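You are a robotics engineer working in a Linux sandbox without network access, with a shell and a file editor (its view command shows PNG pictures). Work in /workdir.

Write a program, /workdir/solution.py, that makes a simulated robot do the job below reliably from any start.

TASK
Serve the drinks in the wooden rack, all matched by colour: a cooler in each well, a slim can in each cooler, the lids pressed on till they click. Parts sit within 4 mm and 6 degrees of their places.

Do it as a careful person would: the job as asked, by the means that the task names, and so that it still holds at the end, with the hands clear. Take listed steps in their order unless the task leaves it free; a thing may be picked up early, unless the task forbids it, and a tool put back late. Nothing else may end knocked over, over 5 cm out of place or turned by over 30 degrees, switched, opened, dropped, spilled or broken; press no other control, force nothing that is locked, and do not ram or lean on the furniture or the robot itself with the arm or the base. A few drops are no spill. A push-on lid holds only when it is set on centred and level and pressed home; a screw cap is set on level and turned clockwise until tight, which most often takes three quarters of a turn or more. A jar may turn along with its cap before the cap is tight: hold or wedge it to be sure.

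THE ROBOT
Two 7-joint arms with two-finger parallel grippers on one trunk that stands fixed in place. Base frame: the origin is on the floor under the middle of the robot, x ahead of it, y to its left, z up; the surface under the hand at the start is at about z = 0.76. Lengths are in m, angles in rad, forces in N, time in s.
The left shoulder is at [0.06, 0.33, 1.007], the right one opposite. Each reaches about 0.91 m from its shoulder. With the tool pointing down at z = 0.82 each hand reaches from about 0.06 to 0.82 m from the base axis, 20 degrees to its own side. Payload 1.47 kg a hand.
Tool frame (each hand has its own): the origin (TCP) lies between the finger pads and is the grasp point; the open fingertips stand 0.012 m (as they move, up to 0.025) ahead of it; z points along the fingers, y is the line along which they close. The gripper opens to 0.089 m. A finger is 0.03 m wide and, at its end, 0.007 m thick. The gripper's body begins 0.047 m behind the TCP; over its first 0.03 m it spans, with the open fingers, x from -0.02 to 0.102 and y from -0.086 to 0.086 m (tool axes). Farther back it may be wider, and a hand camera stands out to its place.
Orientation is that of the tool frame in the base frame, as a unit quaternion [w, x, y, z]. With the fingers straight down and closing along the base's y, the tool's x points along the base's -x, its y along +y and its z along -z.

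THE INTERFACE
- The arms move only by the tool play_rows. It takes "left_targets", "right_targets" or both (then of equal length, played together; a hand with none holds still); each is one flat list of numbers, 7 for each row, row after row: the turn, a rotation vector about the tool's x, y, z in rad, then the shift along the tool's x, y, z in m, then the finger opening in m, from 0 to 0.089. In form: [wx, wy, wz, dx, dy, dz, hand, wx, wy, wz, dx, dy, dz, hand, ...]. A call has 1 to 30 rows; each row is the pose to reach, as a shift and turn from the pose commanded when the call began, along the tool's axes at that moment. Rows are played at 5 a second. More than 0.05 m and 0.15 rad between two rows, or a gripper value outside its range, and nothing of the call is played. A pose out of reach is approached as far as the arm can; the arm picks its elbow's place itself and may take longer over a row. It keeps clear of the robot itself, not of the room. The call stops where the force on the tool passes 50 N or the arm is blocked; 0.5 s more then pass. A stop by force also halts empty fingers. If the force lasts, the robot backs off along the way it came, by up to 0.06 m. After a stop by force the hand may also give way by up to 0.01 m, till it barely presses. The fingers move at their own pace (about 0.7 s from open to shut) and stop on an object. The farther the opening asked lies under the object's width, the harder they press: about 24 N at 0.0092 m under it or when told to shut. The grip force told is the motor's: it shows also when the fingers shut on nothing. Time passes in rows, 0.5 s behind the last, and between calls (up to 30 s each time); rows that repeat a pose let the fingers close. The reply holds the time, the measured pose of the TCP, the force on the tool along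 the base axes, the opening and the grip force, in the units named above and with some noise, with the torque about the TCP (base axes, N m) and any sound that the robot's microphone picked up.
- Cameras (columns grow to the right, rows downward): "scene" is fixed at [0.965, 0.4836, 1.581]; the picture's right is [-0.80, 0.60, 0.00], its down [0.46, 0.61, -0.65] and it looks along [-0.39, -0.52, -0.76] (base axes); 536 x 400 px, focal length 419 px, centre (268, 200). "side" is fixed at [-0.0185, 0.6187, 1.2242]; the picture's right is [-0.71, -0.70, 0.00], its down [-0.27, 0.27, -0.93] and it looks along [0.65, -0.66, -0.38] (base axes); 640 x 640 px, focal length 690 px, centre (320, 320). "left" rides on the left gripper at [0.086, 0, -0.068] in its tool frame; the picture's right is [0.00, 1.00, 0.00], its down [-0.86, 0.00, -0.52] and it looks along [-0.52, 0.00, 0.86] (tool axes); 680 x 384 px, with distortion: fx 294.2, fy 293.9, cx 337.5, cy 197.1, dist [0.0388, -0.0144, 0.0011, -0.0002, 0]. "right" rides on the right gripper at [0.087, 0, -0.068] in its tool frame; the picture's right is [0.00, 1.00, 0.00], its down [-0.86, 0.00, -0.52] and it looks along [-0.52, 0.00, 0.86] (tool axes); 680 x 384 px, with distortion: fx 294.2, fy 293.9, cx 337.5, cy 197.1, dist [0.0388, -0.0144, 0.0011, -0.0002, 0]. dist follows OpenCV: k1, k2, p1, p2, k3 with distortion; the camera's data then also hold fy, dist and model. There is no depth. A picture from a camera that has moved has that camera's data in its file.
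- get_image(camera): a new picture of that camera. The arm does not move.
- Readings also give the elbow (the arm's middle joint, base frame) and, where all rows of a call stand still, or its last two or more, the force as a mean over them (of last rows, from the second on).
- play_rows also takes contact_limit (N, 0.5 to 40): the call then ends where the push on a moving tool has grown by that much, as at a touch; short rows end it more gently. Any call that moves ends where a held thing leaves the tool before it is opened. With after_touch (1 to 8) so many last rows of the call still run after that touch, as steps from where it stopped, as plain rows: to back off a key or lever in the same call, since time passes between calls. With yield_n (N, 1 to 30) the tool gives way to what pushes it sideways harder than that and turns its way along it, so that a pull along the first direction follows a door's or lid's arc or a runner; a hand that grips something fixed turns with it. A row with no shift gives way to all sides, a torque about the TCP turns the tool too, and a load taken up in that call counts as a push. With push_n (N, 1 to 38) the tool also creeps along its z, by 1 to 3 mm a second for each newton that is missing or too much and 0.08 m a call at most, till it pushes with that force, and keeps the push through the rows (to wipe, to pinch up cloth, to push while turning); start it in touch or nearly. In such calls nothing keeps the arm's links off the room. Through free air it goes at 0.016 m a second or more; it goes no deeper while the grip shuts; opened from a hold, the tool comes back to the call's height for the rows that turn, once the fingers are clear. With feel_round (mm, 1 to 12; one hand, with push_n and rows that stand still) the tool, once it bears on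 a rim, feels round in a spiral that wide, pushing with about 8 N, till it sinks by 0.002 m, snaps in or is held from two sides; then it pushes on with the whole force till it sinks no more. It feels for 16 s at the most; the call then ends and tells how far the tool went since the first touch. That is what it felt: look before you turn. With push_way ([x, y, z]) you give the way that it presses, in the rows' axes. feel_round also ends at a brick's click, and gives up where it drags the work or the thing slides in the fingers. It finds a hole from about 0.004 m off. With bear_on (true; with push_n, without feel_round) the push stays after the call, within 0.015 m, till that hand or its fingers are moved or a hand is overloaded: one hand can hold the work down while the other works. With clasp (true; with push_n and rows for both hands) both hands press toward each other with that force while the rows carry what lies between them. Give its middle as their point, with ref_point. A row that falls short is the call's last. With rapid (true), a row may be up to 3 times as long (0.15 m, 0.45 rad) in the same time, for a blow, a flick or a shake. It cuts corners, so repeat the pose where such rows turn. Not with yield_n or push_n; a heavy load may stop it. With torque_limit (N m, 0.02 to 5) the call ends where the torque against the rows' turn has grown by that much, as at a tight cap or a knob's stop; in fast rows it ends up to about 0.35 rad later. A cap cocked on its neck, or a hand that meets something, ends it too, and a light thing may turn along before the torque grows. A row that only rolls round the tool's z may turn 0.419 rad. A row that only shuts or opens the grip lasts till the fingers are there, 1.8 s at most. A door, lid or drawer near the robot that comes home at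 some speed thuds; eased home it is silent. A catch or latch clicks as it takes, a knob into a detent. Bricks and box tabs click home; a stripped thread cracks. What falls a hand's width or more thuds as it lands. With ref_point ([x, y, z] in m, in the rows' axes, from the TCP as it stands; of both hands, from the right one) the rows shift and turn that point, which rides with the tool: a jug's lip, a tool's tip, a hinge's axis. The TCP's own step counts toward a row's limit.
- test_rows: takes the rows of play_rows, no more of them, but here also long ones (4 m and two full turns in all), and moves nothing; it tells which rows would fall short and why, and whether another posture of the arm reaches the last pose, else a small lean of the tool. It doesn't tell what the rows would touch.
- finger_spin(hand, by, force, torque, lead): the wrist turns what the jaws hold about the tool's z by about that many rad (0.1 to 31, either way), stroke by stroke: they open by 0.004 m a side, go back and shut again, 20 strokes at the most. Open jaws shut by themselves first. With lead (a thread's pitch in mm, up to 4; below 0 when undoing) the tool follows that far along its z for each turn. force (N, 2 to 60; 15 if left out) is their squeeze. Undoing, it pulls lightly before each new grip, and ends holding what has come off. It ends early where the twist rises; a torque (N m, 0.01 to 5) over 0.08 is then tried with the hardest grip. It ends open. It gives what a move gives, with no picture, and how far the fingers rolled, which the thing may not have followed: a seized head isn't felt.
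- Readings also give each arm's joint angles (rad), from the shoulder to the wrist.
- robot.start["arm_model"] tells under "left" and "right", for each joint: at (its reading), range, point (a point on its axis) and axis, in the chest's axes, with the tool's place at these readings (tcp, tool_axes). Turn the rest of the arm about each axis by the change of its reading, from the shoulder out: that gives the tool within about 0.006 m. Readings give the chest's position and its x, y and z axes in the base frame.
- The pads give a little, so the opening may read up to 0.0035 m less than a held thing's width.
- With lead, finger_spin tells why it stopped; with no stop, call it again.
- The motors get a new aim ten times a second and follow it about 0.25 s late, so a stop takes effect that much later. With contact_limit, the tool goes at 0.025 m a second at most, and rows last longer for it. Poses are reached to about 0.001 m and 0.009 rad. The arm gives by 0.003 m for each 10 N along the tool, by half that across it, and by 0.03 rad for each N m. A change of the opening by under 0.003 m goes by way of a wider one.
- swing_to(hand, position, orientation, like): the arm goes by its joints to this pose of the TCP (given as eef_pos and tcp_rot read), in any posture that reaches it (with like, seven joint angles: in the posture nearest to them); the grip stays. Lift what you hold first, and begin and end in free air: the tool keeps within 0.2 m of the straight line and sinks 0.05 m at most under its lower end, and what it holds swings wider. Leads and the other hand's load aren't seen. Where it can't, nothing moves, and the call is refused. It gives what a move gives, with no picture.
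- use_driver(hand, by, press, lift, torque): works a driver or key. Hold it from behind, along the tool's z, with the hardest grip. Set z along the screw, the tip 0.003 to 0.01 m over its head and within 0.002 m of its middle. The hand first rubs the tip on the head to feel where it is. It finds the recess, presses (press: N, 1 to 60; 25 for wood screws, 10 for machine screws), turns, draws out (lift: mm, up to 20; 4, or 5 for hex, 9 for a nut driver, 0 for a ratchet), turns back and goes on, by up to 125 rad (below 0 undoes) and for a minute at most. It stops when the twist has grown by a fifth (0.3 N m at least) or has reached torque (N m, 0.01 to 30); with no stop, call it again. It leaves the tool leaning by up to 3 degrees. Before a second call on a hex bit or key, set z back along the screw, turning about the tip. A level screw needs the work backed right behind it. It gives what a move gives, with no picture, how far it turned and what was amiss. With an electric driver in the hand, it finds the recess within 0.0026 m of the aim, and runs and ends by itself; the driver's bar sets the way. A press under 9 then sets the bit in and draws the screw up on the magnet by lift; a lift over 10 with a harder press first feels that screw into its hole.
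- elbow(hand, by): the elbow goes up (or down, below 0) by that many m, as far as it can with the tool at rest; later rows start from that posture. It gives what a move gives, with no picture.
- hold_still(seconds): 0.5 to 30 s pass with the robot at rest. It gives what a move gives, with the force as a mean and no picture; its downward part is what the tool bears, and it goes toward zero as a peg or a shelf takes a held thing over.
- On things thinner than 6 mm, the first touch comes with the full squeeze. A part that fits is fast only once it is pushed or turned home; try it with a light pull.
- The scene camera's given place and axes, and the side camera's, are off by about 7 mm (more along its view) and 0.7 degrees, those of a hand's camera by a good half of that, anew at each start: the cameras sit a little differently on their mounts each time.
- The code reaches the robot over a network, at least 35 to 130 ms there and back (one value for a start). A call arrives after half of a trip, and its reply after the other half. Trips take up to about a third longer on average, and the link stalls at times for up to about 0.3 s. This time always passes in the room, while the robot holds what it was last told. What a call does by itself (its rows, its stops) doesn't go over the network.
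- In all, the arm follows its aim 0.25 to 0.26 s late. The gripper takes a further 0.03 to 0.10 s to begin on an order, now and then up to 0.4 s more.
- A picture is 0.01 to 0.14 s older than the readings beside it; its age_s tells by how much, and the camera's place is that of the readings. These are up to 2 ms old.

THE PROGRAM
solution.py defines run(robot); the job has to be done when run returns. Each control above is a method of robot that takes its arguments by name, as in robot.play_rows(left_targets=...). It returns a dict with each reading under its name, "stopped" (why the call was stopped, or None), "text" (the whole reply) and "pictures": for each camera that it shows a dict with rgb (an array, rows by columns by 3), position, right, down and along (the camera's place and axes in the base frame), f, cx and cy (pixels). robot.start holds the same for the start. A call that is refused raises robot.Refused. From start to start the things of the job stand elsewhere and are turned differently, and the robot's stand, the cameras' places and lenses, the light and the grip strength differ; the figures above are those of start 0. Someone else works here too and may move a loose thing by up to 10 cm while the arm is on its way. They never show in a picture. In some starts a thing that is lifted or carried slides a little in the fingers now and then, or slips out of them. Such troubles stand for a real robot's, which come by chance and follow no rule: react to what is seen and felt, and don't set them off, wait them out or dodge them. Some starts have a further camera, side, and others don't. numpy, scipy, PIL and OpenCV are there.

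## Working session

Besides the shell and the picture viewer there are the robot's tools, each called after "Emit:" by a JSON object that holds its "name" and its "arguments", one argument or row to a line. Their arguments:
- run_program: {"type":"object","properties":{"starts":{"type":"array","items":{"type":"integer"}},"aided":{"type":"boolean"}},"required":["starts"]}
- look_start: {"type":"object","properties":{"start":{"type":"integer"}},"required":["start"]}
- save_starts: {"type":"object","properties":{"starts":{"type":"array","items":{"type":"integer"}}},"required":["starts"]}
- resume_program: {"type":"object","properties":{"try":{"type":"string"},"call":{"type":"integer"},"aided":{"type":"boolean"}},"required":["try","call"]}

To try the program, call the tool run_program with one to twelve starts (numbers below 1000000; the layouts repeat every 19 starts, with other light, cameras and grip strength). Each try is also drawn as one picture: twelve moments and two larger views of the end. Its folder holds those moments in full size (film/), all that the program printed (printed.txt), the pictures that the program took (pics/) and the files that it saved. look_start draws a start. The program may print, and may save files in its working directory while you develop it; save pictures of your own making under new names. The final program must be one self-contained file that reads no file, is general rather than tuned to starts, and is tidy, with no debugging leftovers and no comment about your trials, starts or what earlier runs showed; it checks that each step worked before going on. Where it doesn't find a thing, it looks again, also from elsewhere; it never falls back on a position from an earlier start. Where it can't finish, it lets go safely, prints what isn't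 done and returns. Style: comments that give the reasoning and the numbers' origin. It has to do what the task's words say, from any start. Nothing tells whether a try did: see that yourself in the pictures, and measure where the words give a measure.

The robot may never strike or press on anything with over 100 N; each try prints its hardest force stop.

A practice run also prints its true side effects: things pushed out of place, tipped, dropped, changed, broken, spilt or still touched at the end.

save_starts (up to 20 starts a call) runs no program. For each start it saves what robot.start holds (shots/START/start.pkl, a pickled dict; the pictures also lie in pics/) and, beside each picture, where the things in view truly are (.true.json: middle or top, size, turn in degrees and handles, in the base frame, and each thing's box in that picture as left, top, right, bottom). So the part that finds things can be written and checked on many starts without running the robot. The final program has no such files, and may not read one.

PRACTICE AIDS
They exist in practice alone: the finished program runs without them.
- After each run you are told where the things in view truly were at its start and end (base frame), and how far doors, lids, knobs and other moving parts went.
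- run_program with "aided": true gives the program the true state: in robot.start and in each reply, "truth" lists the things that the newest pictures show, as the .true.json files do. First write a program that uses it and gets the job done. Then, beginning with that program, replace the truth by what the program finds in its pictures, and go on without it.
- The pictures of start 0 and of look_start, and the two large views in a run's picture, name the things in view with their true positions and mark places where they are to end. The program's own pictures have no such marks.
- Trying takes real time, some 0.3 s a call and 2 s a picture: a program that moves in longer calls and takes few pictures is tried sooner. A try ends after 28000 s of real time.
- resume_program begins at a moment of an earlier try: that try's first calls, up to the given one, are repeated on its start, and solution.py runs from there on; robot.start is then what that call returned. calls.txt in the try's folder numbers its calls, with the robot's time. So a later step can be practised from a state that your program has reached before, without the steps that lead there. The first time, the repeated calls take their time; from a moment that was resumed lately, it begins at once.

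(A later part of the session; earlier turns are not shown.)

```bash
cd /workdir; cat src/a_head.py src/b_grip.py src/c_see.py
```

```text
"""Serve four drinks in the rack: coolers into wells, cans into coolers, lids onto cans.

Every part is an upright cylinder, so it is found as a level circle in the hand cameras'
pictures. Units are metres, radians and newtons; places are in the base frame.
"""
import copy
import itertools
from dataclasses import dataclass

import cv2
import numpy as np
from scipy import ndimage
from scipy.optimize import least_squares
from scipy.spatial.transform import Rotation

UP = np.array([0.0, 0.0, 1.0])
COLOURS = ("red", "yellow", "green", "blue")
SIDE = {"left": 1.0, "right": -1.0}
TABLE = 0.76


@dataclass(frozen=True)
class Shape:
    radius: float
    height: float
    seated: float       # its top above the rack's, once it is in its place
    edges: tuple        # radii of the circles that show on the top, outermost first
    wall: float = 0.0   # a thin rim shows as a bright line of this width
    bevel: float = 0.0  # the outermost circle lies this far under the top


# The set's dimensions, in the order of stacking. Wells are 20 mm deep, a cooler's floor is
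# 5 mm thick, and a lid that has clicked overlaps its can by 5 mm.
SHAPES = {
    "well": Shape(0.0390, 0.034, 0.000, (0.0390, 0.0315)),
    "cooler": Shape(0.0305, 0.088, 0.068, (0.0303, 0.0281), wall=0.0022),
    "can": Shape(0.0265, 0.134, 0.119, (0.0249,)),
    "lid": Shape(0.0280, 0.016, 0.130, (0.0278,), bevel=0.0022),
}
RACK = TABLE + SHAPES["well"].height
BELOW = {"cooler": "well", "can": "cooler", "lid": "can"}


class Trouble(Exception):
    """A step did not work out; the message tells what was seen or felt."""


def name(key):
    return f"{key[1]} {key[0]}"


def turn(vector):
    return Rotation.from_rotvec(vector).as_matrix()


def turn_between(a, b):
    """The rotation vector, in a's axes, that takes orientation a to b."""
    return Rotation.from_matrix(a.T @ b).as_rotvec()


def norm(v):
    return np.linalg.norm(v, axis=-1)


def unit(v):
    return v / np.maximum(norm(v), 1e-9)[..., None]


def across(v, axis):
    """The part of v at right angles to a unit axis."""
    return v - (v * axis).sum(-1, keepdims=True) * axis


def level(azimuth):
    """Horizontal unit vectors."""
    return np.stack([np.cos(azimuth), np.sin(azimuth), np.zeros_like(azimuth)], axis=-1)


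def apart(a, b):
    """Distance as seen from above."""
    return norm(a[..., :2] - b[..., :2])


def at_height(point, z):
    """A copy of a point or pose with another z."""
    point = np.array(point, float)
    point[..., 2] = z
    return point


# ---------------------------------------------------------------- the arm's shape
# A pose is (x, y, z, azimuth, tilt): the fingers lean from straight down toward the azimuth
# and close along a level line. The camera is on the outer, upper side.

OPEN = 0.089
CAMERA = np.array([0.0865, 0.0, -0.068])
CAMERA_AXES = np.array([[0, 1, 0], [-0.85536, 0, -0.51803], [-0.51803, 0, 0.85536]])
PAD = 0.015                                  # half a finger's width
UPPER_ARM, FOREARM = 0.2977, 0.3512          # joint to joint, from the robot's arm model


def tool_rotation(pose):
    out, tilt = level(pose[..., 3]), pose[..., 4, None]
    x = np.cos(tilt) * out + np.sin(tilt) * UP
    z = np.sin(tilt) * out - np.cos(tilt) * UP
    return np.stack([x, np.cross(z, x), z], axis=-1)


def shifted(pose, shift):
    return pose + np.append(shift, (0, 0))


def camera_offset(pose):
    return tool_rotation(pose) @ CAMERA


def finger_tip(opening):
    """How far the fingertips stand ahead of the TCP: they ride on 55 mm parallel links."""
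    return np.sqrt(0.055 ** 2 - (opening / 2 - 0.009) ** 2) - 0.030


def finger_outline(opening):
    """The outer side of one finger, from its tip to the knuckle, as (y, z) in tool axes."""
    half, tip = opening / 2, finger_tip(opening)
    knuckle = (np.interp(opening, (0.0, 0.07, OPEN), (0.054, 0.082, 0.086)),
               np.interp(opening, (0.0, 0.07, OPEN), (-0.038, -0.056, -0.066)))
    return np.array([(half, tip), (half + 0.007, tip), (half + 0.0135, tip - 0.011),
                     (half + 0.0135, tip - 0.040), (half + 0.020, tip - 0.047), knuckle])


def finger_points(opening):
    outline = finger_outline(opening)
    side = np.vstack([outline, (outline[2:-1] + outline[3:]) / 2, outline[-1] - (0, 0.012)])
    return np.array([(x, sign * y, z) for x in (-PAD, 0, PAD) for sign in (-1, 1) for y, z in side])


def slab(xs, half_width, z):
    return [(x, y, z) for x in xs for y in np.linspace(-half_width, half_width, 5)]


# The rigid parts of the hand, as measured on its pictures: palm, housing, the plug block on
# the lower side, and the camera with its bracket.
BODY_POINTS = np.array(
    slab((-0.02, 0, 0.02), 0.03, -0.047) + slab((-0.025, 0.025), 0.052, -0.075)
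    + slab((-0.0375, 0.0375), 0.052, -0.115) + slab((-0.0375, 0.0375), 0.055, -0.16)
    + slab((-0.056, -0.04), 0.022, -0.081) + slab((-0.056,), 0.022, -0.121)
    + slab((0.072,), 0.018, -0.074) + slab((0.1,), 0.018, -0.058) + slab((0.107,), 0.018, -0.085))
WRIST_RADIUS = 0.048


def shoulder(hand):
    return np.array([0.06, 0.33 * SIDE[hand], 1.007])


def wrist_joints(hand, pose):
    """Where the tool's axis meets the wrist link, and that link's other end."""
    along = tool_rotation(pose)[..., 2]
    heel = pose[..., :3] - 0.2468 * along
    return heel, heel - 0.076 * unit(across(heel - shoulder(hand), along))


def spare_reach(hand, pose):
    return UPPER_ARM + FOREARM - norm(wrist_joints(hand, pose)[1] - shoulder(hand))


def pulled_in(hand, pose):
    """The pose, drawn level toward the shoulder as far as it is out of reach."""
    pose = np.array(pose, float)
    for _ in range(4):
        inward = unit(across(shoulder(hand) - wrist_joints(hand, pose)[1], UP))
        pose[..., :3] += np.maximum(0.0015 - spare_reach(hand, pose), 0)[..., None] * inward
    return pose


def forearm_line(hand, pose, lift=1.0, offset=0.0):
    """From the wrist back along the forearm, with the elbow `lift` of the way up."""
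    back = shoulder(hand) - wrist_joints(hand, pose)[1]
    span = norm(back)
    cosine = (FOREARM ** 2 + span ** 2 - UPPER_ARM ** 2) / (2 * FOREARM * span)
    rise = (lift * np.arccos(np.clip(cosine, -1, 1)) + offset)[..., None]
    return np.cos(rise) * unit(back) + np.sin(rise) * unit(across(UP, unit(back)))


def arm_centres(hand, pose):
    """Centres of balls that cover wrist and forearm; the elbow may stay half way down."""
    heel, wrist = wrist_joints(hand, pose)
    along, back = tool_rotation(pose)[..., 2], forearm_line(hand, pose, lift=0.5)
    return np.stack([heel + 0.07 * along, heel + 0.035 * along, heel, (heel + wrist) / 2]
                    + [wrist + k * back for k in np.arange(0, 0.25, 0.04)], axis=-2)


def wrist_bend(hand, pose):
    """Near zero the wrist is singular. The forearm's roll axis is 0.22 rad off its length."""
    roll_axis = -forearm_line(hand, pose, offset=0.22)
    return np.arccos(np.clip((roll_axis * tool_rotation(pose)[..., 2]).sum(-1), -1, 1))


# ---------------------------------------------------------------- pictures

GREY, DARK, OTHER, UNSEEN = 4, 5, 6, 7


def colour_labels(rgb):
    """Per pixel: an index into COLOURS, GREY, DARK or OTHER."""
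    hue, saturation, value = cv2.split(cv2.cvtColor(rgb / np.float32(255), cv2.COLOR_RGB2HSV))
    labels = np.full(hue.shape, OTHER, np.uint8)
    labels[saturation < 0.42] = GREY
    # Wood and tiles have hues of 20 to 30 degrees, between red and yellow. Yellow in deep shade
    # comes close to that, but is fully saturated. In glare the strong channels clip: colours
    # pale, and yellow goes to 60 degrees.
    glare = (value > 0.9) & (saturation > 0.25)
    labels[((hue < 16) | (hue > 335)) & ((saturation > 0.5) | (glare & (hue < 11)))] = 0
    labels[(hue < 72) & (((hue > 34) & (saturation > 0.55)) | ((hue > 28) & (saturation > 0.94))
                         | ((hue > 48) & glare))] = 1
    labels[(hue > 76) & (hue < 170) & (saturation > 0.22)] = 2
    labels[(hue > 195) & (hue < 275) & (saturation > 0.2)] = 3
    labels[value < 0.05] = DARK
    return labels


class View:
    """A hand camera's picture. `mount` is the camera's error (turn, shift), shared by all its pictures.

    The camera's place is worked out from the tool's reading rather than taken from the picture:
    the two differ by about a millimetre, and it is the tool that has to meet the part.
    """

    def __init__(self, picture, mount, tool_position, tool_axes, opening):
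        self.mount = mount
        self.given_position = tool_position + tool_axes @ CAMERA
        self.given_axes = CAMERA_AXES @ tool_axes.T
        self.focal = np.array([picture["f"], picture.get("fy", picture["f"])])
        self.middle = np.array([picture["cx"], picture["cy"]])
        self.dist = np.array(picture.get("dist", np.zeros(5)), float)
        rgb = np.asarray(picture["rgb"], np.float32)
        self.soft = cv2.GaussianBlur(rgb, (0, 0), 0.6)
        # The square root lifts the hand's shadow without blowing up the grain as a log would.
        self.tone = 16 * np.sqrt(self.soft + 4)
        self.labels = colour_labels(cv2.GaussianBlur(rgb, (0, 0), 0.9))
        self.usable = np.zeros(self.labels.shape, np.uint8)
        self.usable[3:-2, 2:-2] = 1
        outline = finger_outline(opening)
        root = (opening / 2 - 0.002, outline[4, 1])
        for part, side in itertools.product((outline[:4], outline[3:]), (-1, 1)):
            corners = [(x, side * y, z) for x in (-0.016, 0.016) for y, z in (*part, root)]
            self.hide(tool_position + np.array(corners) @ tool_axes.T, margin=6)

    @property
    def axes(self):
        return turn(self.mount[:3]) @ self.given_axes

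    @property
    def position(self):
        return self.given_position + self.mount[3:] @ self.given_axes

    def hide(self, points, margin=4):
        """Takes the convex hull of these points out of use."""
        hull = cv2.convexHull(np.clip(self.project(points), -2000, 2000).astype(np.int32))
        cv2.fillConvexPoly(self.usable, hull, 0)
        cv2.polylines(self.usable, [hull], True, 0, 2 * margin)

    def project(self, points):
        local = (points - self.position) @ self.axes.T
        depth = np.maximum(local[..., 2], 1e-3)
        x, y = local[..., 0] / depth, local[..., 1] / depth
        k1, k2, p1, p2, k3 = self.dist
        r2 = np.minimum(x * x + y * y, 2.2)      # the lens model folds back past the corners
        gain = 1 + r2 * (k1 + r2 * (k2 + r2 * k3))
        u = x * gain + 2 * p1 * x * y + p2 * (r2 + 2 * x * x)
        v = y * gain + p1 * (r2 + 2 * y * y) + 2 * p2 * x * y
        return np.stack([u, v], axis=-1) * self.focal + self.middle

    def sample(self, image, pixels, blend=True, outside=0):
        grid = np.clip(pixels, -1e4, 1e4).astype(np.float32)
        grid = grid.reshape(-1, pixels.shape[-2], 2)
        values = cv2.remap(image, grid, None, cv2.INTER_LINEAR if blend else cv2.INTER_NEAREST,
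                           borderValue=outside)
        return values.reshape(pixels.shape[:-1] + image.shape[2:])

    def labels_at(self, points):
        pixels = self.project(points)
        labels = self.sample(self.labels, pixels, False, UNSEEN)
        return np.where(self.sample(self.usable, pixels, False) > 0, labels, UNSEEN)

    def pixel_size(self, point):
        return max((point - self.position) @ self.axes[2], 0.03) / self.focal[0]


def ground_grid(low, high, step):
    x, y = np.meshgrid(np.arange(low[0], high[0], step), np.arange(low[1], high[1], step),
                       indexing="ij")
    return np.stack([x, y, np.zeros_like(x)], axis=-1)


def circle_scores(view, grid, z, radii):
    """For each cell: how much of a level circle round it runs along edges (1 = all of it)."""
    step = grid[1, 0, 0] - grid[0, 0, 0]
    pixels = view.project(grid + z * UP)
    coarse = step / view.pixel_size(at_height(view.position, z))
    tone = cv2.GaussianBlur(view.tone, (0, 0), 0.4 * coarse) if coarse > 1.5 else view.tone
    plan = view.sample(tone, pixels)
    seen = cv2.erode(view.sample(view.usable, pixels, False), np.ones((3, 3))).astype(np.float32)
    gx = cv2.Sobel(plan, cv2.CV_32F, 0, 1, scale=1 / 8)
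    gy = cv2.Sobel(plan, cv2.CV_32F, 1, 0, scale=1 / 8)
    xx, yy, xy = (gx * gx).sum(-1), (gy * gy).sum(-1), (gx * gy).sum(-1)
    weight = seen / (xx + yy + 6.0 ** 2)         # all edges well above the grain count alike
    span = np.arange(-int(radii[0] / step) - 2, int(radii[0] / step) + 3) * step
    dx, dy = np.meshgrid(span, span, indexing="ij")
    ring = sum(np.exp(-0.5 * ((np.hypot(dx, dy) - r) / (0.45 * step)) ** 2) for r in radii)
    ring = (ring / ring.sum()).astype(np.float32)
    angle = 2 * np.arctan2(dy, dx)
    return (cv2.filter2D((xx - yy) * weight, -1, ring * np.cos(angle).astype(np.float32))
            + cv2.filter2D(2 * xy * weight, -1, ring * np.sin(angle).astype(np.float32)))
```

```bash
cd /workdir; cat src/d_fit.py src/e_scene.py
```

```text
# ---------------------------------------------------------------- circles

@dataclass
class Sighting:
    """A circle as one picture shows it: where the ray to its middle meets the assumed level."""
    view: View
    centre: np.ndarray
    scale: float        # seen size over true size; above 1 it stands higher than assumed
    support: float      # the share of the circle that has an edge on it

    def __post_init__(self):
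        self.ray = self.view.axes @ (self.centre - self.view.position)

    def centre_at(self, z):
        ray = self.ray @ self.view.axes
        return self.view.position + ray * (z - self.view.position[2]) / ray[2]

    def height_by_size(self):
        eye = self.view.position[2]
        return eye - (eye - self.centre[2]) / self.scale


def line_offsets(view, points, normals, reach, width=0.0):
    """Seeks an edge across each point, or with a width a bright line: (offset, strength)."""
    steps = np.linspace(-1, 1, 13) * reach
    size = view.pixel_size(points.mean(axis=0))
    lines = points[:, None] + steps[None, :, None] * normals[:, None]
    half = max(0.85 * width, 1.7 * size if width else 0.6 * size) * normals[:, None]
    inner, on, outer = (view.sample(view.soft, view.project(lines + k * half)) for k in (-1, 0, 1))
    if width:
        response = (on - (inner + outer) / 2).max(axis=-1)
        contrast = 2 * np.minimum((on - inner).max(axis=-1), (on - outer).max(axis=-1))
    else:
        response = contrast = np.linalg.norm(outer - inner, axis=-1)
    peak = (response[:, 1:-1] >= response[:, :-2]) & (response[:, 1:-1] > response[:, 2:])
    best = 1 + np.argmax(response[:, 1:-1] * peak * np.exp(-(steps[1:-1] / reach) ** 2), axis=1)
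    rows = np.arange(len(points))
    before, top, after = (response[rows, best + k] for k in (-1, 0, 1))
    shift = 0.5 * (before - after) / np.minimum(before - 2 * top + after, -1e-6)
    seen = view.sample(view.usable, view.project(lines), False).all(axis=1)
    # Grain grows with the root of the brightness.
    strength = 8 * contrast[rows, best] / np.sqrt(on[rows, best].mean(axis=-1) + 10)
    return (steps[best] + np.clip(shift, -1, 1) * (steps[1] - steps[0]),
            strength * (seen & peak[rows, best - 1]))


def sight(view, kind, guess, reach):
    """Finds this kind's top within `reach` of the guess and fits it to a fraction of a pixel."""
    shape = SHAPES[kind]
    if (guess - view.position) @ view.axes[2] < 0.04:
        return None
    size = view.pixel_size(guess)
    step = max(0.001, size)
    span = shape.radius + reach + 5 * step
    grid = ground_grid(guess[:2] - span, guess[:2] + span, step)
    scores = circle_scores(view, grid, guess[2], shape.edges)
    scores[np.linalg.norm(grid[..., :2] - guess[:2], axis=-1) > reach + step] = -1
    cell = np.unravel_index(scores.argmax(), scores.shape)
    if scores[cell] < 0.25:
        return None
    centre, true_radius = grid[cell] + guess[2] * UP, shape.edges[0] - shape.wall / 2
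    radius = true_radius
    normals = level(np.linspace(0, 2 * np.pi, 120, endpoint=False))
    design = np.column_stack([normals[:, :2], np.ones(len(normals))])
    for window in (max(2.5 * size, 0.002), 2.5 * size, 2 * size, 2 * size):
        offset, strength = line_offsets(view, centre + radius * normals, normals, window, shape.wall)
        trust = np.clip((strength - 2.5) / 8, 0, 1)
        change = np.zeros(3)
        for tolerance in (2.0, 1.0, 0.5, 0.4):
            miss = (offset - design @ change) / size
            weight = trust / (1 + (miss / tolerance) ** 2) ** 2
            # The damping holds the size where only an arc shows.
            change = np.linalg.solve(design.T @ (design * weight[:, None]) + np.diag([0.1, 0.1, 2]),
                                     design.T @ (weight * offset) - [0, 0, 2 * (radius - true_radius)])
        centre = centre + [change[0], change[1], 0]
        radius += change[2]
    return Sighting(view, centre, radius / true_radius, np.mean((strength > 4) & (np.abs(miss) < 0.9)))


def ray_misses(sighting, point):
    """By how many pixels a point lies off the sighting's ray."""
    view = sighting.view
    local = view.axes @ (point - view.position)
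    return (local[:2] / local[2] - sighting.ray[:2] / sighting.ray[2]) * view.focal


def triangulate(sightings, guess, height_spread):
    def misses(point):
        return np.concatenate([ray_misses(s, point) * s.support ** 2 for s in sightings]
                              + [[0.3 * (point[2] - guess[2]) / height_spread]])
    return least_squares(misses, guess, loss="cauchy", f_scale=0.7, x_scale=0.001).x


def track(views, kind, guess, reach):
    """One circle in several pictures: its middle, and the sightings that agree on it."""
    sightings = [sight(view, kind, guess, reach) for view in views]
    sightings = [s for s in sightings if s and s.support > 0.7 and abs(s.scale - 1) < 0.1]
    return (triangulate(sightings, guess, 0.01) if sightings else guess), sightings


def calibrate(mounts, tracks):
    """Solves for the hand cameras' mounting errors. tracks: (kind, middle, sightings)."""
    spread = np.tile([0.007] * 3 + [0.004] * 3, len(mounts))      # as the cameras are specified
    seen = [(i, s) for i, (_, _, sightings) in enumerate(tracks) for s in sightings]
    index = np.array([i for i, _ in seen])
    camera = np.array([[s.view.mount is mount for mount in mounts].index(True) for _, s in seen])
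    given_axes = np.array([s.view.given_axes for _, s in seen])
    given_position = np.array([s.view.given_position for _, s in seen])
    flat = np.array([s.ray[:2] / s.ray[2] for _, s in seen])
    weight = np.array([s.view.focal * s.support ** 2 for _, s in seen])
    wells = np.array([kind == "well" for kind, _, _ in tracks])
    count = len(spread)

    def misses(values):
        errors, points = values[:count].reshape(-1, 6)[camera], values[count:].reshape(-1, 3)
        local = np.einsum("nij,nj->ni", given_axes, points[index] - given_position) - errors[:, 3:]
        local = Rotation.from_rotvec(errors[:, :3]).apply(local)
        # Views from above tell little of a common error in height: the rack's top settles it.
        rack = (points[wells, 2] - RACK) / 0.002
        pixels = ((local[:, :2] / local[:, 2:] - flat) * weight).ravel()
        # Past a third of a pixel a miss counts less and less.
        pixels = np.sign(pixels) * tolerance * np.sqrt(np.log1p((pixels / tolerance) ** 2))
        return np.concatenate([pixels, 0.2 * values[:count] / spread, rack])

    values = np.concatenate(list(mounts) + [point for _, point, _ in tracks])
    for tolerance in (2.0, 0.3):
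        values = least_squares(misses, values, x_scale=0.001, max_nfev=25).x
    for mount, errors in zip(mounts, values[:count].reshape(-1, 6)):
        mount[:] = errors


# ---------------------------------------------------------------- the scene

AREA = np.array([[0.25, -0.60], [1.10, 0.70]])       # all of the table that a hand can reach
CELL = 0.005


def colour_shares(views, kind, top):
    """Of the pixels on a thing's coloured surface, the share that each colour has."""
    labels = []
    for view in views:
        toward = view.position - top
        if kind == "can":
            # The band under its shoulder is the last to be hidden by its neighbours.
            if norm(toward[:2]) < 0.3 * toward[2]:
                continue
            ring = 0.0265 * level(np.arctan2(toward[1], toward[0]) + np.linspace(-0.8, 0.8, 9))
            points = np.array([ring - drop * UP for drop in (0.024, 0.029, 0.034)])
        else:
            radii = {"well": (0.034, 0.036), "cooler": (0.025, 0.029), "lid": (0.01, 0.023)}[kind]
            points = np.array([r * level(np.linspace(0, 6, 16)) for r in radii])
        labels.extend(view.labels_at(top + points).ravel())
    counts = np.bincount(np.array(labels, int), minlength=UNSEEN + 1)
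    return counts[:len(COLOURS)] / max(counts[:UNSEEN].sum(), 1)


def candidates(views, kind, z):
    """Places at this height where several pictures show this kind's circle, the best first."""
    grid = ground_grid(*AREA, 0.002)
    # Spreading each score by a cell allows for errors of mounting and height; chance edges
    # score under 0.3.
    votes = sum(np.maximum(cv2.dilate(circle_scores(view, grid, z, SHAPES[kind].edges),
                                      np.ones((3, 3))) - 0.3, 0) for view in views)
    votes = ndimage.gaussian_filter(votes, 0.7)
    peaks = (votes == ndimage.maximum_filter(votes, 15)) & (votes > 0.7)
    return at_height(grid[peaks][np.argsort(-votes[peaks])[:8]], z)


def loose_level(kind):
    """The height of the circle on a thing that stands on the table or on the 5 mm tray."""
    return TABLE + SHAPES[kind].height - SHAPES[kind].bevel + (0 if kind == "well" else 0.003)


def calibrate_on(views, mounts):
    """Any clear circle will do for this, whatever it belongs to."""
    tracks = [(kind, *track(views, kind, guess, 0.008)) for kind in SHAPES
              for guess in candidates(views, kind, loose_level(kind))[:4]]
    tracks = [(kind, point, sightings) for kind, point, sightings in tracks
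              if len(sightings) >= 4 and abs(point[2] - loose_level(kind)) < 0.02]
    if len(tracks) < 4:
        raise Trouble("too few parts are in view to calibrate the cameras")
    calibrate(mounts, tracks)


def find_things(views):
    """The middle of each upright thing's top, by (kind, colour)."""
    tops, scores = {}, {}
    for kind, shape in SHAPES.items():
        for z in sorted({loose_level(kind), RACK + shape.seated - shape.bevel}):
            for guess in candidates(views, kind, z):
                point, sightings = track(views, kind, guess, 0.005)
                sightings = [s for s in sightings if norm(ray_misses(s, point)) < 1]
                if len(sightings) < 2 or abs(point[2] - z) > 0.008:
                    continue
                scale = np.median([s.scale * (s.view.position[2] - point[2])
                                   / (s.view.position[2] - s.centre[2]) for s in sightings])
                # The floor of a well or a cooler looks like a lid.
                if abs(scale - 1) > 0.04 or (kind == "lid" and z < RACK and any(
                        apart(point, top) < 0.03 for key, top in tops.items() if key[0] != "lid")):
                    continue
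                top = point + shape.bevel * UP
                shares = colour_shares(views, kind, top)
                key, score = (kind, COLOURS[shares.argmax()]), len(sightings) * shares.max()
                if shares.max() > max(0.25, 0.6 * shares.sum()) and score > scores.get(key, 0):
                    tops[key], scores[key] = top, score
    # A part at its final height hides the one that it sits on.
    for kind, colour in itertools.product(reversed(BELOW), COLOURS):
        top = tops.get((kind, colour))
        if top is not None and abs(top[2] - RACK - SHAPES[kind].seated) < 0.007:
            tops.setdefault((BELOW[kind], colour), at_height(top, RACK + SHAPES[BELOW[kind]].seated))
    return tops


def stereo_points(a, b, focal=230.0, size=480):
    """The surface points that two pictures share, up to 0.19 m above the table."""
    base = norm(b.position - a.position)
    right = unit(b.position - a.position)
    along = unit(across(-UP, right))
    depth = a.position[2] - TABLE
    least = int(focal * base / (depth + 0.03))
    count = 16 * int(np.ceil((focal * base / (depth - 0.19) - least) / 16))
    u, v = np.meshgrid(np.arange(size + least + count), np.arange(size))
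    rays = np.stack([(u - size / 2 - least - count) / focal, (v - size / 2) / focal, np.ones(u.shape)], -1)
    rays = rays @ np.array([right, np.cross(along, right), along])
    images, masks = [], []
    for view in (a, b):
        pixels = view.project(view.position + rays)
        images.append(np.clip(view.sample(view.tone, pixels), 0, 255).astype(np.uint8))
        masks.append(cv2.erode(view.sample(view.usable, pixels, False), np.ones((7, 7))) > 0)
    # P1 and P2 are OpenCV's advice for 5 x 5 blocks in three channels.
    matcher = cv2.StereoSGBM_create(least, count, 5, P1=600, P2=2400, disp12MaxDiff=1, preFilterCap=31,
                                    uniquenessRatio=12, speckleWindowSize=80, speckleRange=1)
    shift = matcher.compute(*images) / 16
    good = (shift > least) & masks[0] & masks[1][v, np.maximum(u - shift, 0).astype(int)]
    return a.position + rays[good] * (focal * base / shift[good])[:, None]


def height_map(views):
    """The top surface over each cell, where stereo pairs agree on one; else NaN."""
    low = np.append(AREA[0], TABLE - 3.5 * CELL)
    shape = (*ground_grid(*AREA, CELL).shape[:2], 42)
    votes = np.zeros(shape, np.float32)
    for a, b in itertools.combinations(views, 2):
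        if 0.05 < apart(a.position, b.position) < 0.19:
            cells = np.floor((stereo_points(a, b) - low) / CELL + (0.5, 0.5, 0)).astype(int)
            hit = np.zeros(shape, bool)
            hit[tuple(cells[((cells >= 0) & (cells < shape)).all(axis=1)].T)] = True
            votes += hit
    # Depth is no sharper than three layers. A surface needs two votes, and an eighth of all
    # that its cell got.
    levels = low[2] + (np.arange(shape[2]) + 0.5) * CELL
    near, moment = (ndimage.convolve1d(values, np.ones(3), axis=2, mode="constant")
                    for values in (votes, votes * levels))
    solid = near >= np.maximum(2, votes.sum(axis=2, keepdims=True) / 8)
    solid &= near >= ndimage.maximum_filter1d(near, 5, axis=2)
    layer = (solid * np.arange(shape[2])).argmax(axis=2)[..., None]
    heights = np.take_along_axis(moment / np.maximum(near, 1), layer, axis=2)[..., 0]
    return np.where(solid.any(axis=2), heights, np.nan)


class Scene:
    """The parts as cylinders, and everything else as a height map."""

    def __init__(self, tops, heights):
        self.tops = tops
        self.grid = ground_grid(*AREA, CELL)
        self.bare = np.abs(heights - TABLE) < 0.007
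        clutter = np.nan_to_num(heights, nan=TABLE)
        for (kind, _), top in tops.items():
            # Stereo smears a thing's outline by up to 18 mm.
            mine = apart(self.grid, top) < SHAPES[kind].radius + 0.018
            clutter[mine] = np.minimum(clutter[mine], RACK if self.in_rack(top) else TABLE)
        # False matches come as small specks; what is as low as the tray is left to touch.
        clutter = ndimage.median_filter(clutter, 3)
        blobs, _ = ndimage.label(clutter > TABLE + 0.018)
        self.clutter = np.where((blobs > 0) & (np.bincount(blobs.ravel())[blobs] >= 12), clutter, 0)
        layers = TABLE + CELL * np.arange(50)
        self.distances = ndimage.distance_transform_edt(layers > self.clutter[..., None], CELL)

    def without(self, key):
        scene = copy.copy(self)
        scene.tops = {other: top for other, top in self.tops.items() if other != key}
        return scene

    def in_rack(self, point):
        return any(apart(point, top) < 0.02 for (kind, _), top in self.tops.items() if kind == "well")

    def seat(self, kind, colour):
        """Where this part's top is to be: over the middle of the one below it."""
        return at_height(self.tops[BELOW[kind], colour], RACK + SHAPES[kind].seated)

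    def is_placed(self, kind, colour):
        if (kind, colour) not in self.tops or (BELOW[kind], colour) not in self.tops:
            return False
        return norm(self.tops[kind, colour] - self.seat(kind, colour)) < 0.0035

    def clearance(self, points, skip=()):
        """The distance from each point to the nearest thing."""
        cells = np.rint((points - np.append(AREA[0], TABLE)) / CELL).astype(int)
        inside = np.clip(cells, 0, np.array(self.distances.shape) - 1)
        gap = self.distances[inside[..., 0], inside[..., 1], inside[..., 2]] + CELL * norm(cells - inside)
        for key, top in self.tops.items():
            if key not in skip:
                beside, above = apart(points, top) - SHAPES[key[0]].radius, points[..., 2] - top[2]
                gap = np.minimum(gap, np.where((beside > 0) & (above > 0), np.hypot(beside, above),
                                               np.maximum(beside, above)))
        return gap

    def free_spots(self):
        """Bare table with room for a hand, the roomiest first."""
        points = at_height(self.grid[::4, ::4], TABLE + 0.01)
        bare = ndimage.uniform_filter(self.bare.astype(float), 15)[::4, ::4]
        room = self.clearance(points)
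        good = (bare > 0.6) & (room > 0.07)
        return at_height(points[good][np.argsort(-room[good])], TABLE)
```

```bash
cd /workdir; cat src/f_plan.py src/g_arm.py
```

```text
# ---------------------------------------------------------------- planning

@dataclass(frozen=True)
class Grip:
    """A way to hold an upright part. Kept at one tilt, the part stays upright at any azimuth."""
    kind: str
    tilt: float
    ahead: float      # the part's axis lies this far beyond the TCP
    depth: float      # its top lies this far above the TCP
    cost: float

    @property
    def width(self):
        return 2 * SHAPES[self.kind].radius

    @property
    def opening(self):
        return self.width + 0.014

    def pose(self, top, azimuth):
        angles = np.stack([azimuth, np.full_like(azimuth, self.tilt)], axis=-1)
        return np.concatenate([top - self.depth * UP - self.ahead * level(azimuth), angles], axis=-1)

    def top(self, pose):
        return pose[..., :3] + self.depth * UP + self.ahead * level(pose[..., 3])


def grips(kind):
    """Leaning adds reach, and so does a hold near the fingertips; a deep hold is firmer."""
    if kind == "lid":
        # The pads' lowest corner ends 3 mm above the lid's foot and 5 mm short of its axis.
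        tip, tilts = finger_tip(2 * SHAPES[kind].radius), np.radians([-18, -9, 0, 8, 16, 23, 30, 37])
        return [Grip(kind, t, max(tip * np.sin(t) - PAD * np.cos(t) + 0.005, 0),
                     SHAPES[kind].height - 0.003 - tip * np.cos(t) - PAD * abs(np.sin(t)),
                     ((t - 0.15) / 0.2) ** 2) for t in tilts]
    # 17 mm down a can, the fingertips still clear the rim of its cooler.
    depths = {0.017: 0, 0.008: 1, 0.0: 4} if kind == "can" else {0.012: 0, 0.003: 0.7, -0.005: 3}
    leans = [(0, 0), (10, 0), (20, 0), (28, 0), (35, 0), (42, 0), (42, 0.008), (47, 0.008), (47, 0.014)]
    return [Grip(kind, np.radians(tilt), ahead, depth, cost + ((tilt - 15) / 20) ** 2 + (ahead / 0.007) ** 2)
            for (tilt, ahead), (depth, cost) in itertools.product(leans, depths.items())
            if ahead == 0 or depth > 0]


def hand_clearance(scene, hand, poses, openings, skip=()):
    """For each pose, the least gap round fingers, hand and forearm. Fingers ignore `skip`."""
    def placed(points):
        return poses[:, None, :3] + points @ tool_rotation(poses).transpose(0, 2, 1)
    fingers = np.vstack([finger_points(opening) for opening in openings])
    return np.min([scene.clearance(placed(fingers), skip).min(axis=1),
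                   scene.clearance(placed(BODY_POINTS)).min(axis=1),
                   scene.clearance(arm_centres(hand, poses)).min(axis=1) - WRIST_RADIUS], axis=0)


def best_stance(scene, hand, grip, top, rise):
    """The cheapest azimuth for a grip at this place, reached from `rise` above: (cost, pose)."""
    outward = top - shoulder(hand)
    swing = np.radians(np.arange(-105, 106, 7.5))
    poses = grip.pose(top, np.arctan2(outward[1], outward[0]) + swing)
    spare = np.minimum(spare_reach(hand, poses), spare_reach(hand, shifted(poses, rise * UP)))
    poses, swing, spare = (values[spare > 0.002] for values in (poses, swing, spare))
    if not len(poses):
        return np.inf, None
    stack = [key for key, other in scene.tops.items() if apart(other, top) < 0.02]
    gap = hand_clearance(scene, hand, poses, (grip.width, grip.opening), stack)
    # Each term is 1 where it begins to matter: 9 mm of room, 12 mm of reach, 60 degrees of
    # swing, a wrist bent by 10 degrees.
    cost = (np.maximum(0.014 - gap, 0) / 0.005) ** 4 + np.maximum(0.04 - gap, 0) / 0.04
    cost += (np.maximum(0.025 - spare, 0) / 0.013) ** 2 + (swing / 1.05) ** 2
    cost += (np.maximum(0.35 - wrist_bend(hand, poses), 0) / 0.175) ** 2
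    cost[gap < 0.003] = np.inf
    return cost.min(), poses[cost.argmin()]


def clear_height(scene, hand, waypoints, opening, lowest, grip=None):
    """The lowest TCP height for going level through these poses, 22 mm clear of everything."""
    path = np.vstack([np.linspace(a, b, int(apart(a, b) / 0.02 + abs(a[3] - b[3]) / 0.2) + 2)
                      for a, b in zip(waypoints, waypoints[1:])])
    for z in np.arange(lowest, 1.2, 0.008):
        poses = pulled_in(hand, at_height(path, z))
        gap = hand_clearance(scene, hand, poses, (opening,)).min()
        if grip:
            shape = SHAPES[grip.kind]
            foot = shape.radius * level(np.linspace(0, 2 * np.pi, 13)) - shape.height * UP
            gap = min(gap, scene.clearance(grip.top(poses)[:, None] + foot).min())
        if gap > 0.022:
            break
    return z


@dataclass
class Transfer:
    key: tuple
    hand: str
    grip: Grip
    pick: np.ndarray
    place: np.ndarray
    to_seat: bool
    cost: float


def insertion_depth(kind):
    """How far a part goes down from the first touch of the one below it."""
    return SHAPES[BELOW[kind]].seated + SHAPES[kind].height - SHAPES[kind].seated


def plan_transfer(scene, key, spot=None):
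    """The cheapest way for one hand to bring a part to its seat, or to a spot on the table."""
    kind = key[0]
    goal = scene.seat(*key) if spot is None else spot + SHAPES[kind].height * UP
    rise = 0.025 + (insertion_depth(kind) if spot is None else 0)
    options = []
    for hand, grip in itertools.product(SIDE, grips(kind)):
        place_cost, place = best_stance(scene, hand, grip, goal, rise)
        if np.isfinite(place_cost):
            pick_cost, pick = best_stance(scene, hand, grip, scene.tops[key], 0.04)
            options.append(Transfer(key, hand, grip, pick, place, spot is None, grip.cost + pick_cost + place_cost))
    rest = scene.without(key)
    for plan in sorted((plan for plan in options if np.isfinite(plan.cost)), key=lambda plan: plan.cost):
        ends = np.array([plan.pick, plan.place])
        z = clear_height(rest, plan.hand, ends, plan.grip.width, plan.place[2] + rise, plan.grip)
        # Reach shrinks with height; a few millimetres of slant in the lift do no harm.
        if spare_reach(plan.hand, at_height(ends, z)).min() > -0.008:
            return plan
    return None


def plan_set_aside(scene, key):
    """A transfer to a bare spot that both hands reach with ease."""
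    spots = scene.free_spots()
    spans = np.array([apart(spots, shoulder(hand)) for hand in SIDE])
    strain = np.abs(spans - 0.55).max(axis=0) - 0.8 * np.minimum(scene.clearance(spots + 0.01 * UP), 0.12)
    plans = (plan_transfer(scene, key, spot) for spot in spots[np.argsort(strain)[:12:3]])
    return next((plan for plan in plans if plan), None)


def choose_transfer(scene, keys):
    """The next move toward seating these parts."""
    def urgency(plan):
        # The back row is best filled first, before the hand has to lean over the front row.
        return plan.cost - 30 * scene.seat(*plan.key)[0]

    direct = [plan for plan in (plan_transfer(scene, key) for key in keys) if plan]
    easy = [plan for plan in direct if plan.cost < 12]
    if easy:
        return min(easy, key=urgency)
    # Setting a part down on the way lets the other hand, or another grip, finish. That is
    # worth as much as a cost of 5.
    relays = [plan for plan in (plan_set_aside(scene, key) for key in keys) if plan
              and apart(plan.pick, plan.place) > 0.1]
    best = min(direct + relays, key=lambda plan: plan.cost + 5 * (not plan.to_seat), default=None)
    if best and best.cost < 25:
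        return best
    # What remains is hemmed in: move the neighbour whose absence helps most.
    choices = [(best.cost, best)] if best else []
    for key, other in itertools.product(keys, scene.tops):
        if other != key and not scene.in_rack(scene.tops[other]):
            freed, aside = plan_set_aside(scene.without(other), key), None
            if freed:
                aside = plan_set_aside(scene, other)
            if aside:
                choices.append((freed.cost + aside.cost + 8, aside))
    if not choices:
        raise Trouble("no hand can get at the " + " or the ".join(map(name, keys)))
    return min(choices, key=lambda choice: choice[0])[1]


# ---------------------------------------------------------------- moving

class Arm:
    """One arm, its gripper and its camera.

    Rows count from the commanded pose, which is not told, so `aim` keeps track of it. Starting
    from the measured pose instead would add the joints' hunting of one move to the next.
    """

    def __init__(self, robot, hand):
        self.robot, self.hand = robot, hand
        self.mount = np.zeros(6)
        self.opening = OPEN
        self.read(robot.start)

    def read(self, reply):
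        w, x, y, z = reply[f"{self.hand}_tcp_rot"]
        self.axes = Rotation.from_quat([x, y, z, w]).as_matrix()
        closing = self.axes[:, 1]
        self.pose = np.array([*reply[f"{self.hand}_eef_pos"], np.arctan2(closing[0], -closing[1]),
                              np.arctan2(self.axes[2, 0], -self.axes[2, 2])])
        self.aim, self.aim_axes = self.pose, self.axes
        self.width = reply[f"{self.hand}_grip_width"]
        self.force = np.array(reply[f"{self.hand}_force"])
        self.stopped, self.text = reply["stopped"], reply["text"]

    def play(self, poses, **options):
        rows = [[*turn_between(self.aim_axes, tool_rotation(pose)),
                 *(pose[:3] - self.aim[:3]) @ self.aim_axes, self.opening] for pose in poses]
        self.read(self.robot.play_rows(**{f"{self.hand}_targets": np.ravel(rows).tolist()}, **options))

    def follow(self, poses, **options):
        """Plays one row for each pose, 30 to a call. Returns whether all were played."""
        for chunk in np.array_split(pulled_in(self.hand, poses), -(-len(poses) // 30)):
            self.play(chunk, **options)
            if self.stopped:
                return False
            if "out of reach" not in self.text:
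                self.aim, self.aim_axes = chunk[-1], tool_rotation(chunk[-1])
        say('   e',(self.pose-self.aim)*1000,'roll %.1f'%(self.axes[2,1]*1000))  #DEV
        return True

    def settle(self):
        """Takes a quarter of the present error as lasting, so that no offset builds up in `aim`."""
        self.aim = self.aim + 0.25 * (self.pose - self.aim)
        self.aim_axes = self.aim_axes @ turn(0.25 * turn_between(self.aim_axes, self.axes))

    def move(self, *waypoints, step=0.04):
        """Through free air, easing in and out of each leg, and at rest in the end."""
        poses = [self.aim]
        for goal in waypoints:
            start = poses[-1]
            # An eased leg peaks at 1.5 times its mean speed; a row may turn 0.15 rad.
            count = int(1.5 * max(norm(goal[:3] - start[:3]) / step, norm(goal[3:] - start[3:]) / 0.13)) + 1
            poses += [start + (goal - start) * k * k * (3 - 2 * k) for k in np.arange(1, count + 1) / count]
        if not self.follow(poses[1:] + poses[-1:] * 2):
            raise Trouble(f"the {self.hand} hand was {self.stopped}")
        if norm(self.pose[:3] - pulled_in(self.hand, poses[-1])[:3]) > 0.012:
            raise Trouble(f"the {self.hand} hand fell short of its goal")
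        self.settle()

    def creep(self, goal, limit, step=0.005):
        """A slow, straight move that ends at a touch. Returns whether it got there."""
        count = int(norm(goal[:3] - self.aim[:3]) / step) + 1
        arrived = self.follow(np.linspace(self.aim, goal, count + 1)[1:], contact_limit=limit)
        if self.stopped and "left the tool" in self.stopped:
            raise Trouble(f"the {self.hand} hand lost what it held")
        return arrived

    def set_opening(self, opening):
        self.opening = min(opening, OPEN)
        aim = self.aim, self.aim_axes
        self.read(self.robot.play_rows(**{f"{self.hand}_targets": [0.0] * 6 + [self.opening]}))
        if not self.stopped:
            self.aim, self.aim_axes = aim

    def push(self, force, **options):
        """Presses straight down from where the tool stands."""
        self.play([self.aim] * 3, push_n=force, push_way=(-UP @ self.aim_axes).tolist(), **options)

    def look(self):
        picture = self.robot.get_image(camera=self.hand)["pictures"][self.hand]
        return View(picture, self.mount, self.pose[:3], self.axes, self.width)

    def rest_pose(self):
        """Drawn back to its own side and high, out of the other arm's way and view."""
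        return np.array([0.36, 0.38 * SIDE[self.hand], 1.14, 0.0, 0.3])

    def unwind(self):
        """Swings to the rest pose with the last joint mid-range, so it can turn either way."""
        pose = self.rest_pose()
        x, y, z, w = Rotation.from_matrix(tool_rotation(pose)).as_quat()
        self.read(self.robot.swing_to(hand=self.hand, position=pose[:3].tolist(), orientation=[w, x, y, z],
                                      like=[0, -0.6, 0, 2.2, 0, 1.0, 0]))

    def rest(self):
        pose = self.rest_pose()
        if norm(self.pose - pose) > 0.05:
            self.move(at_height(self.aim, max(self.aim[2], 1.0)), pose)


# Where the left camera goes for a survey (x, y, z, azimuth and tilt in degrees); the right one
# mirrors it. Neighbours make stereo pairs, and the spread of angles shows the mounting errors.
SURVEY = [(0.42, 0.36, 1.19, 0, 25), (0.54, 0.38, 1.20, 25, 31), (0.66, 0.38, 1.19, -10, 31),
          (0.77, 0.30, 1.16, 20, 45), (0.68, 0.24, 1.18, -25, 25), (0.77, 0.14, 1.16, -20, 40),
          (0.68, 0.08, 1.18, -20, 31), (0.58, 0.08, 1.16, -75, 20), (0.55, 0.22, 1.20, -15, 35),
          (0.45, 0.08, 1.19, -35, 31), (0.43, 0.22, 1.17, -70, 15)]


def survey_views(arms, middle=0.04):
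    views = []
    for arm in arms:
        for other in arms:
            other.rest()
        side = SIDE[arm.hand]
        for x, y, z, azimuth, tilt in SURVEY:
            pose = np.array([x, side * y + middle, z, *np.radians([side * azimuth, tilt])])
            arm.move(shifted(pose, -camera_offset(pose)))
            views.append(arm.look())
    return views
```

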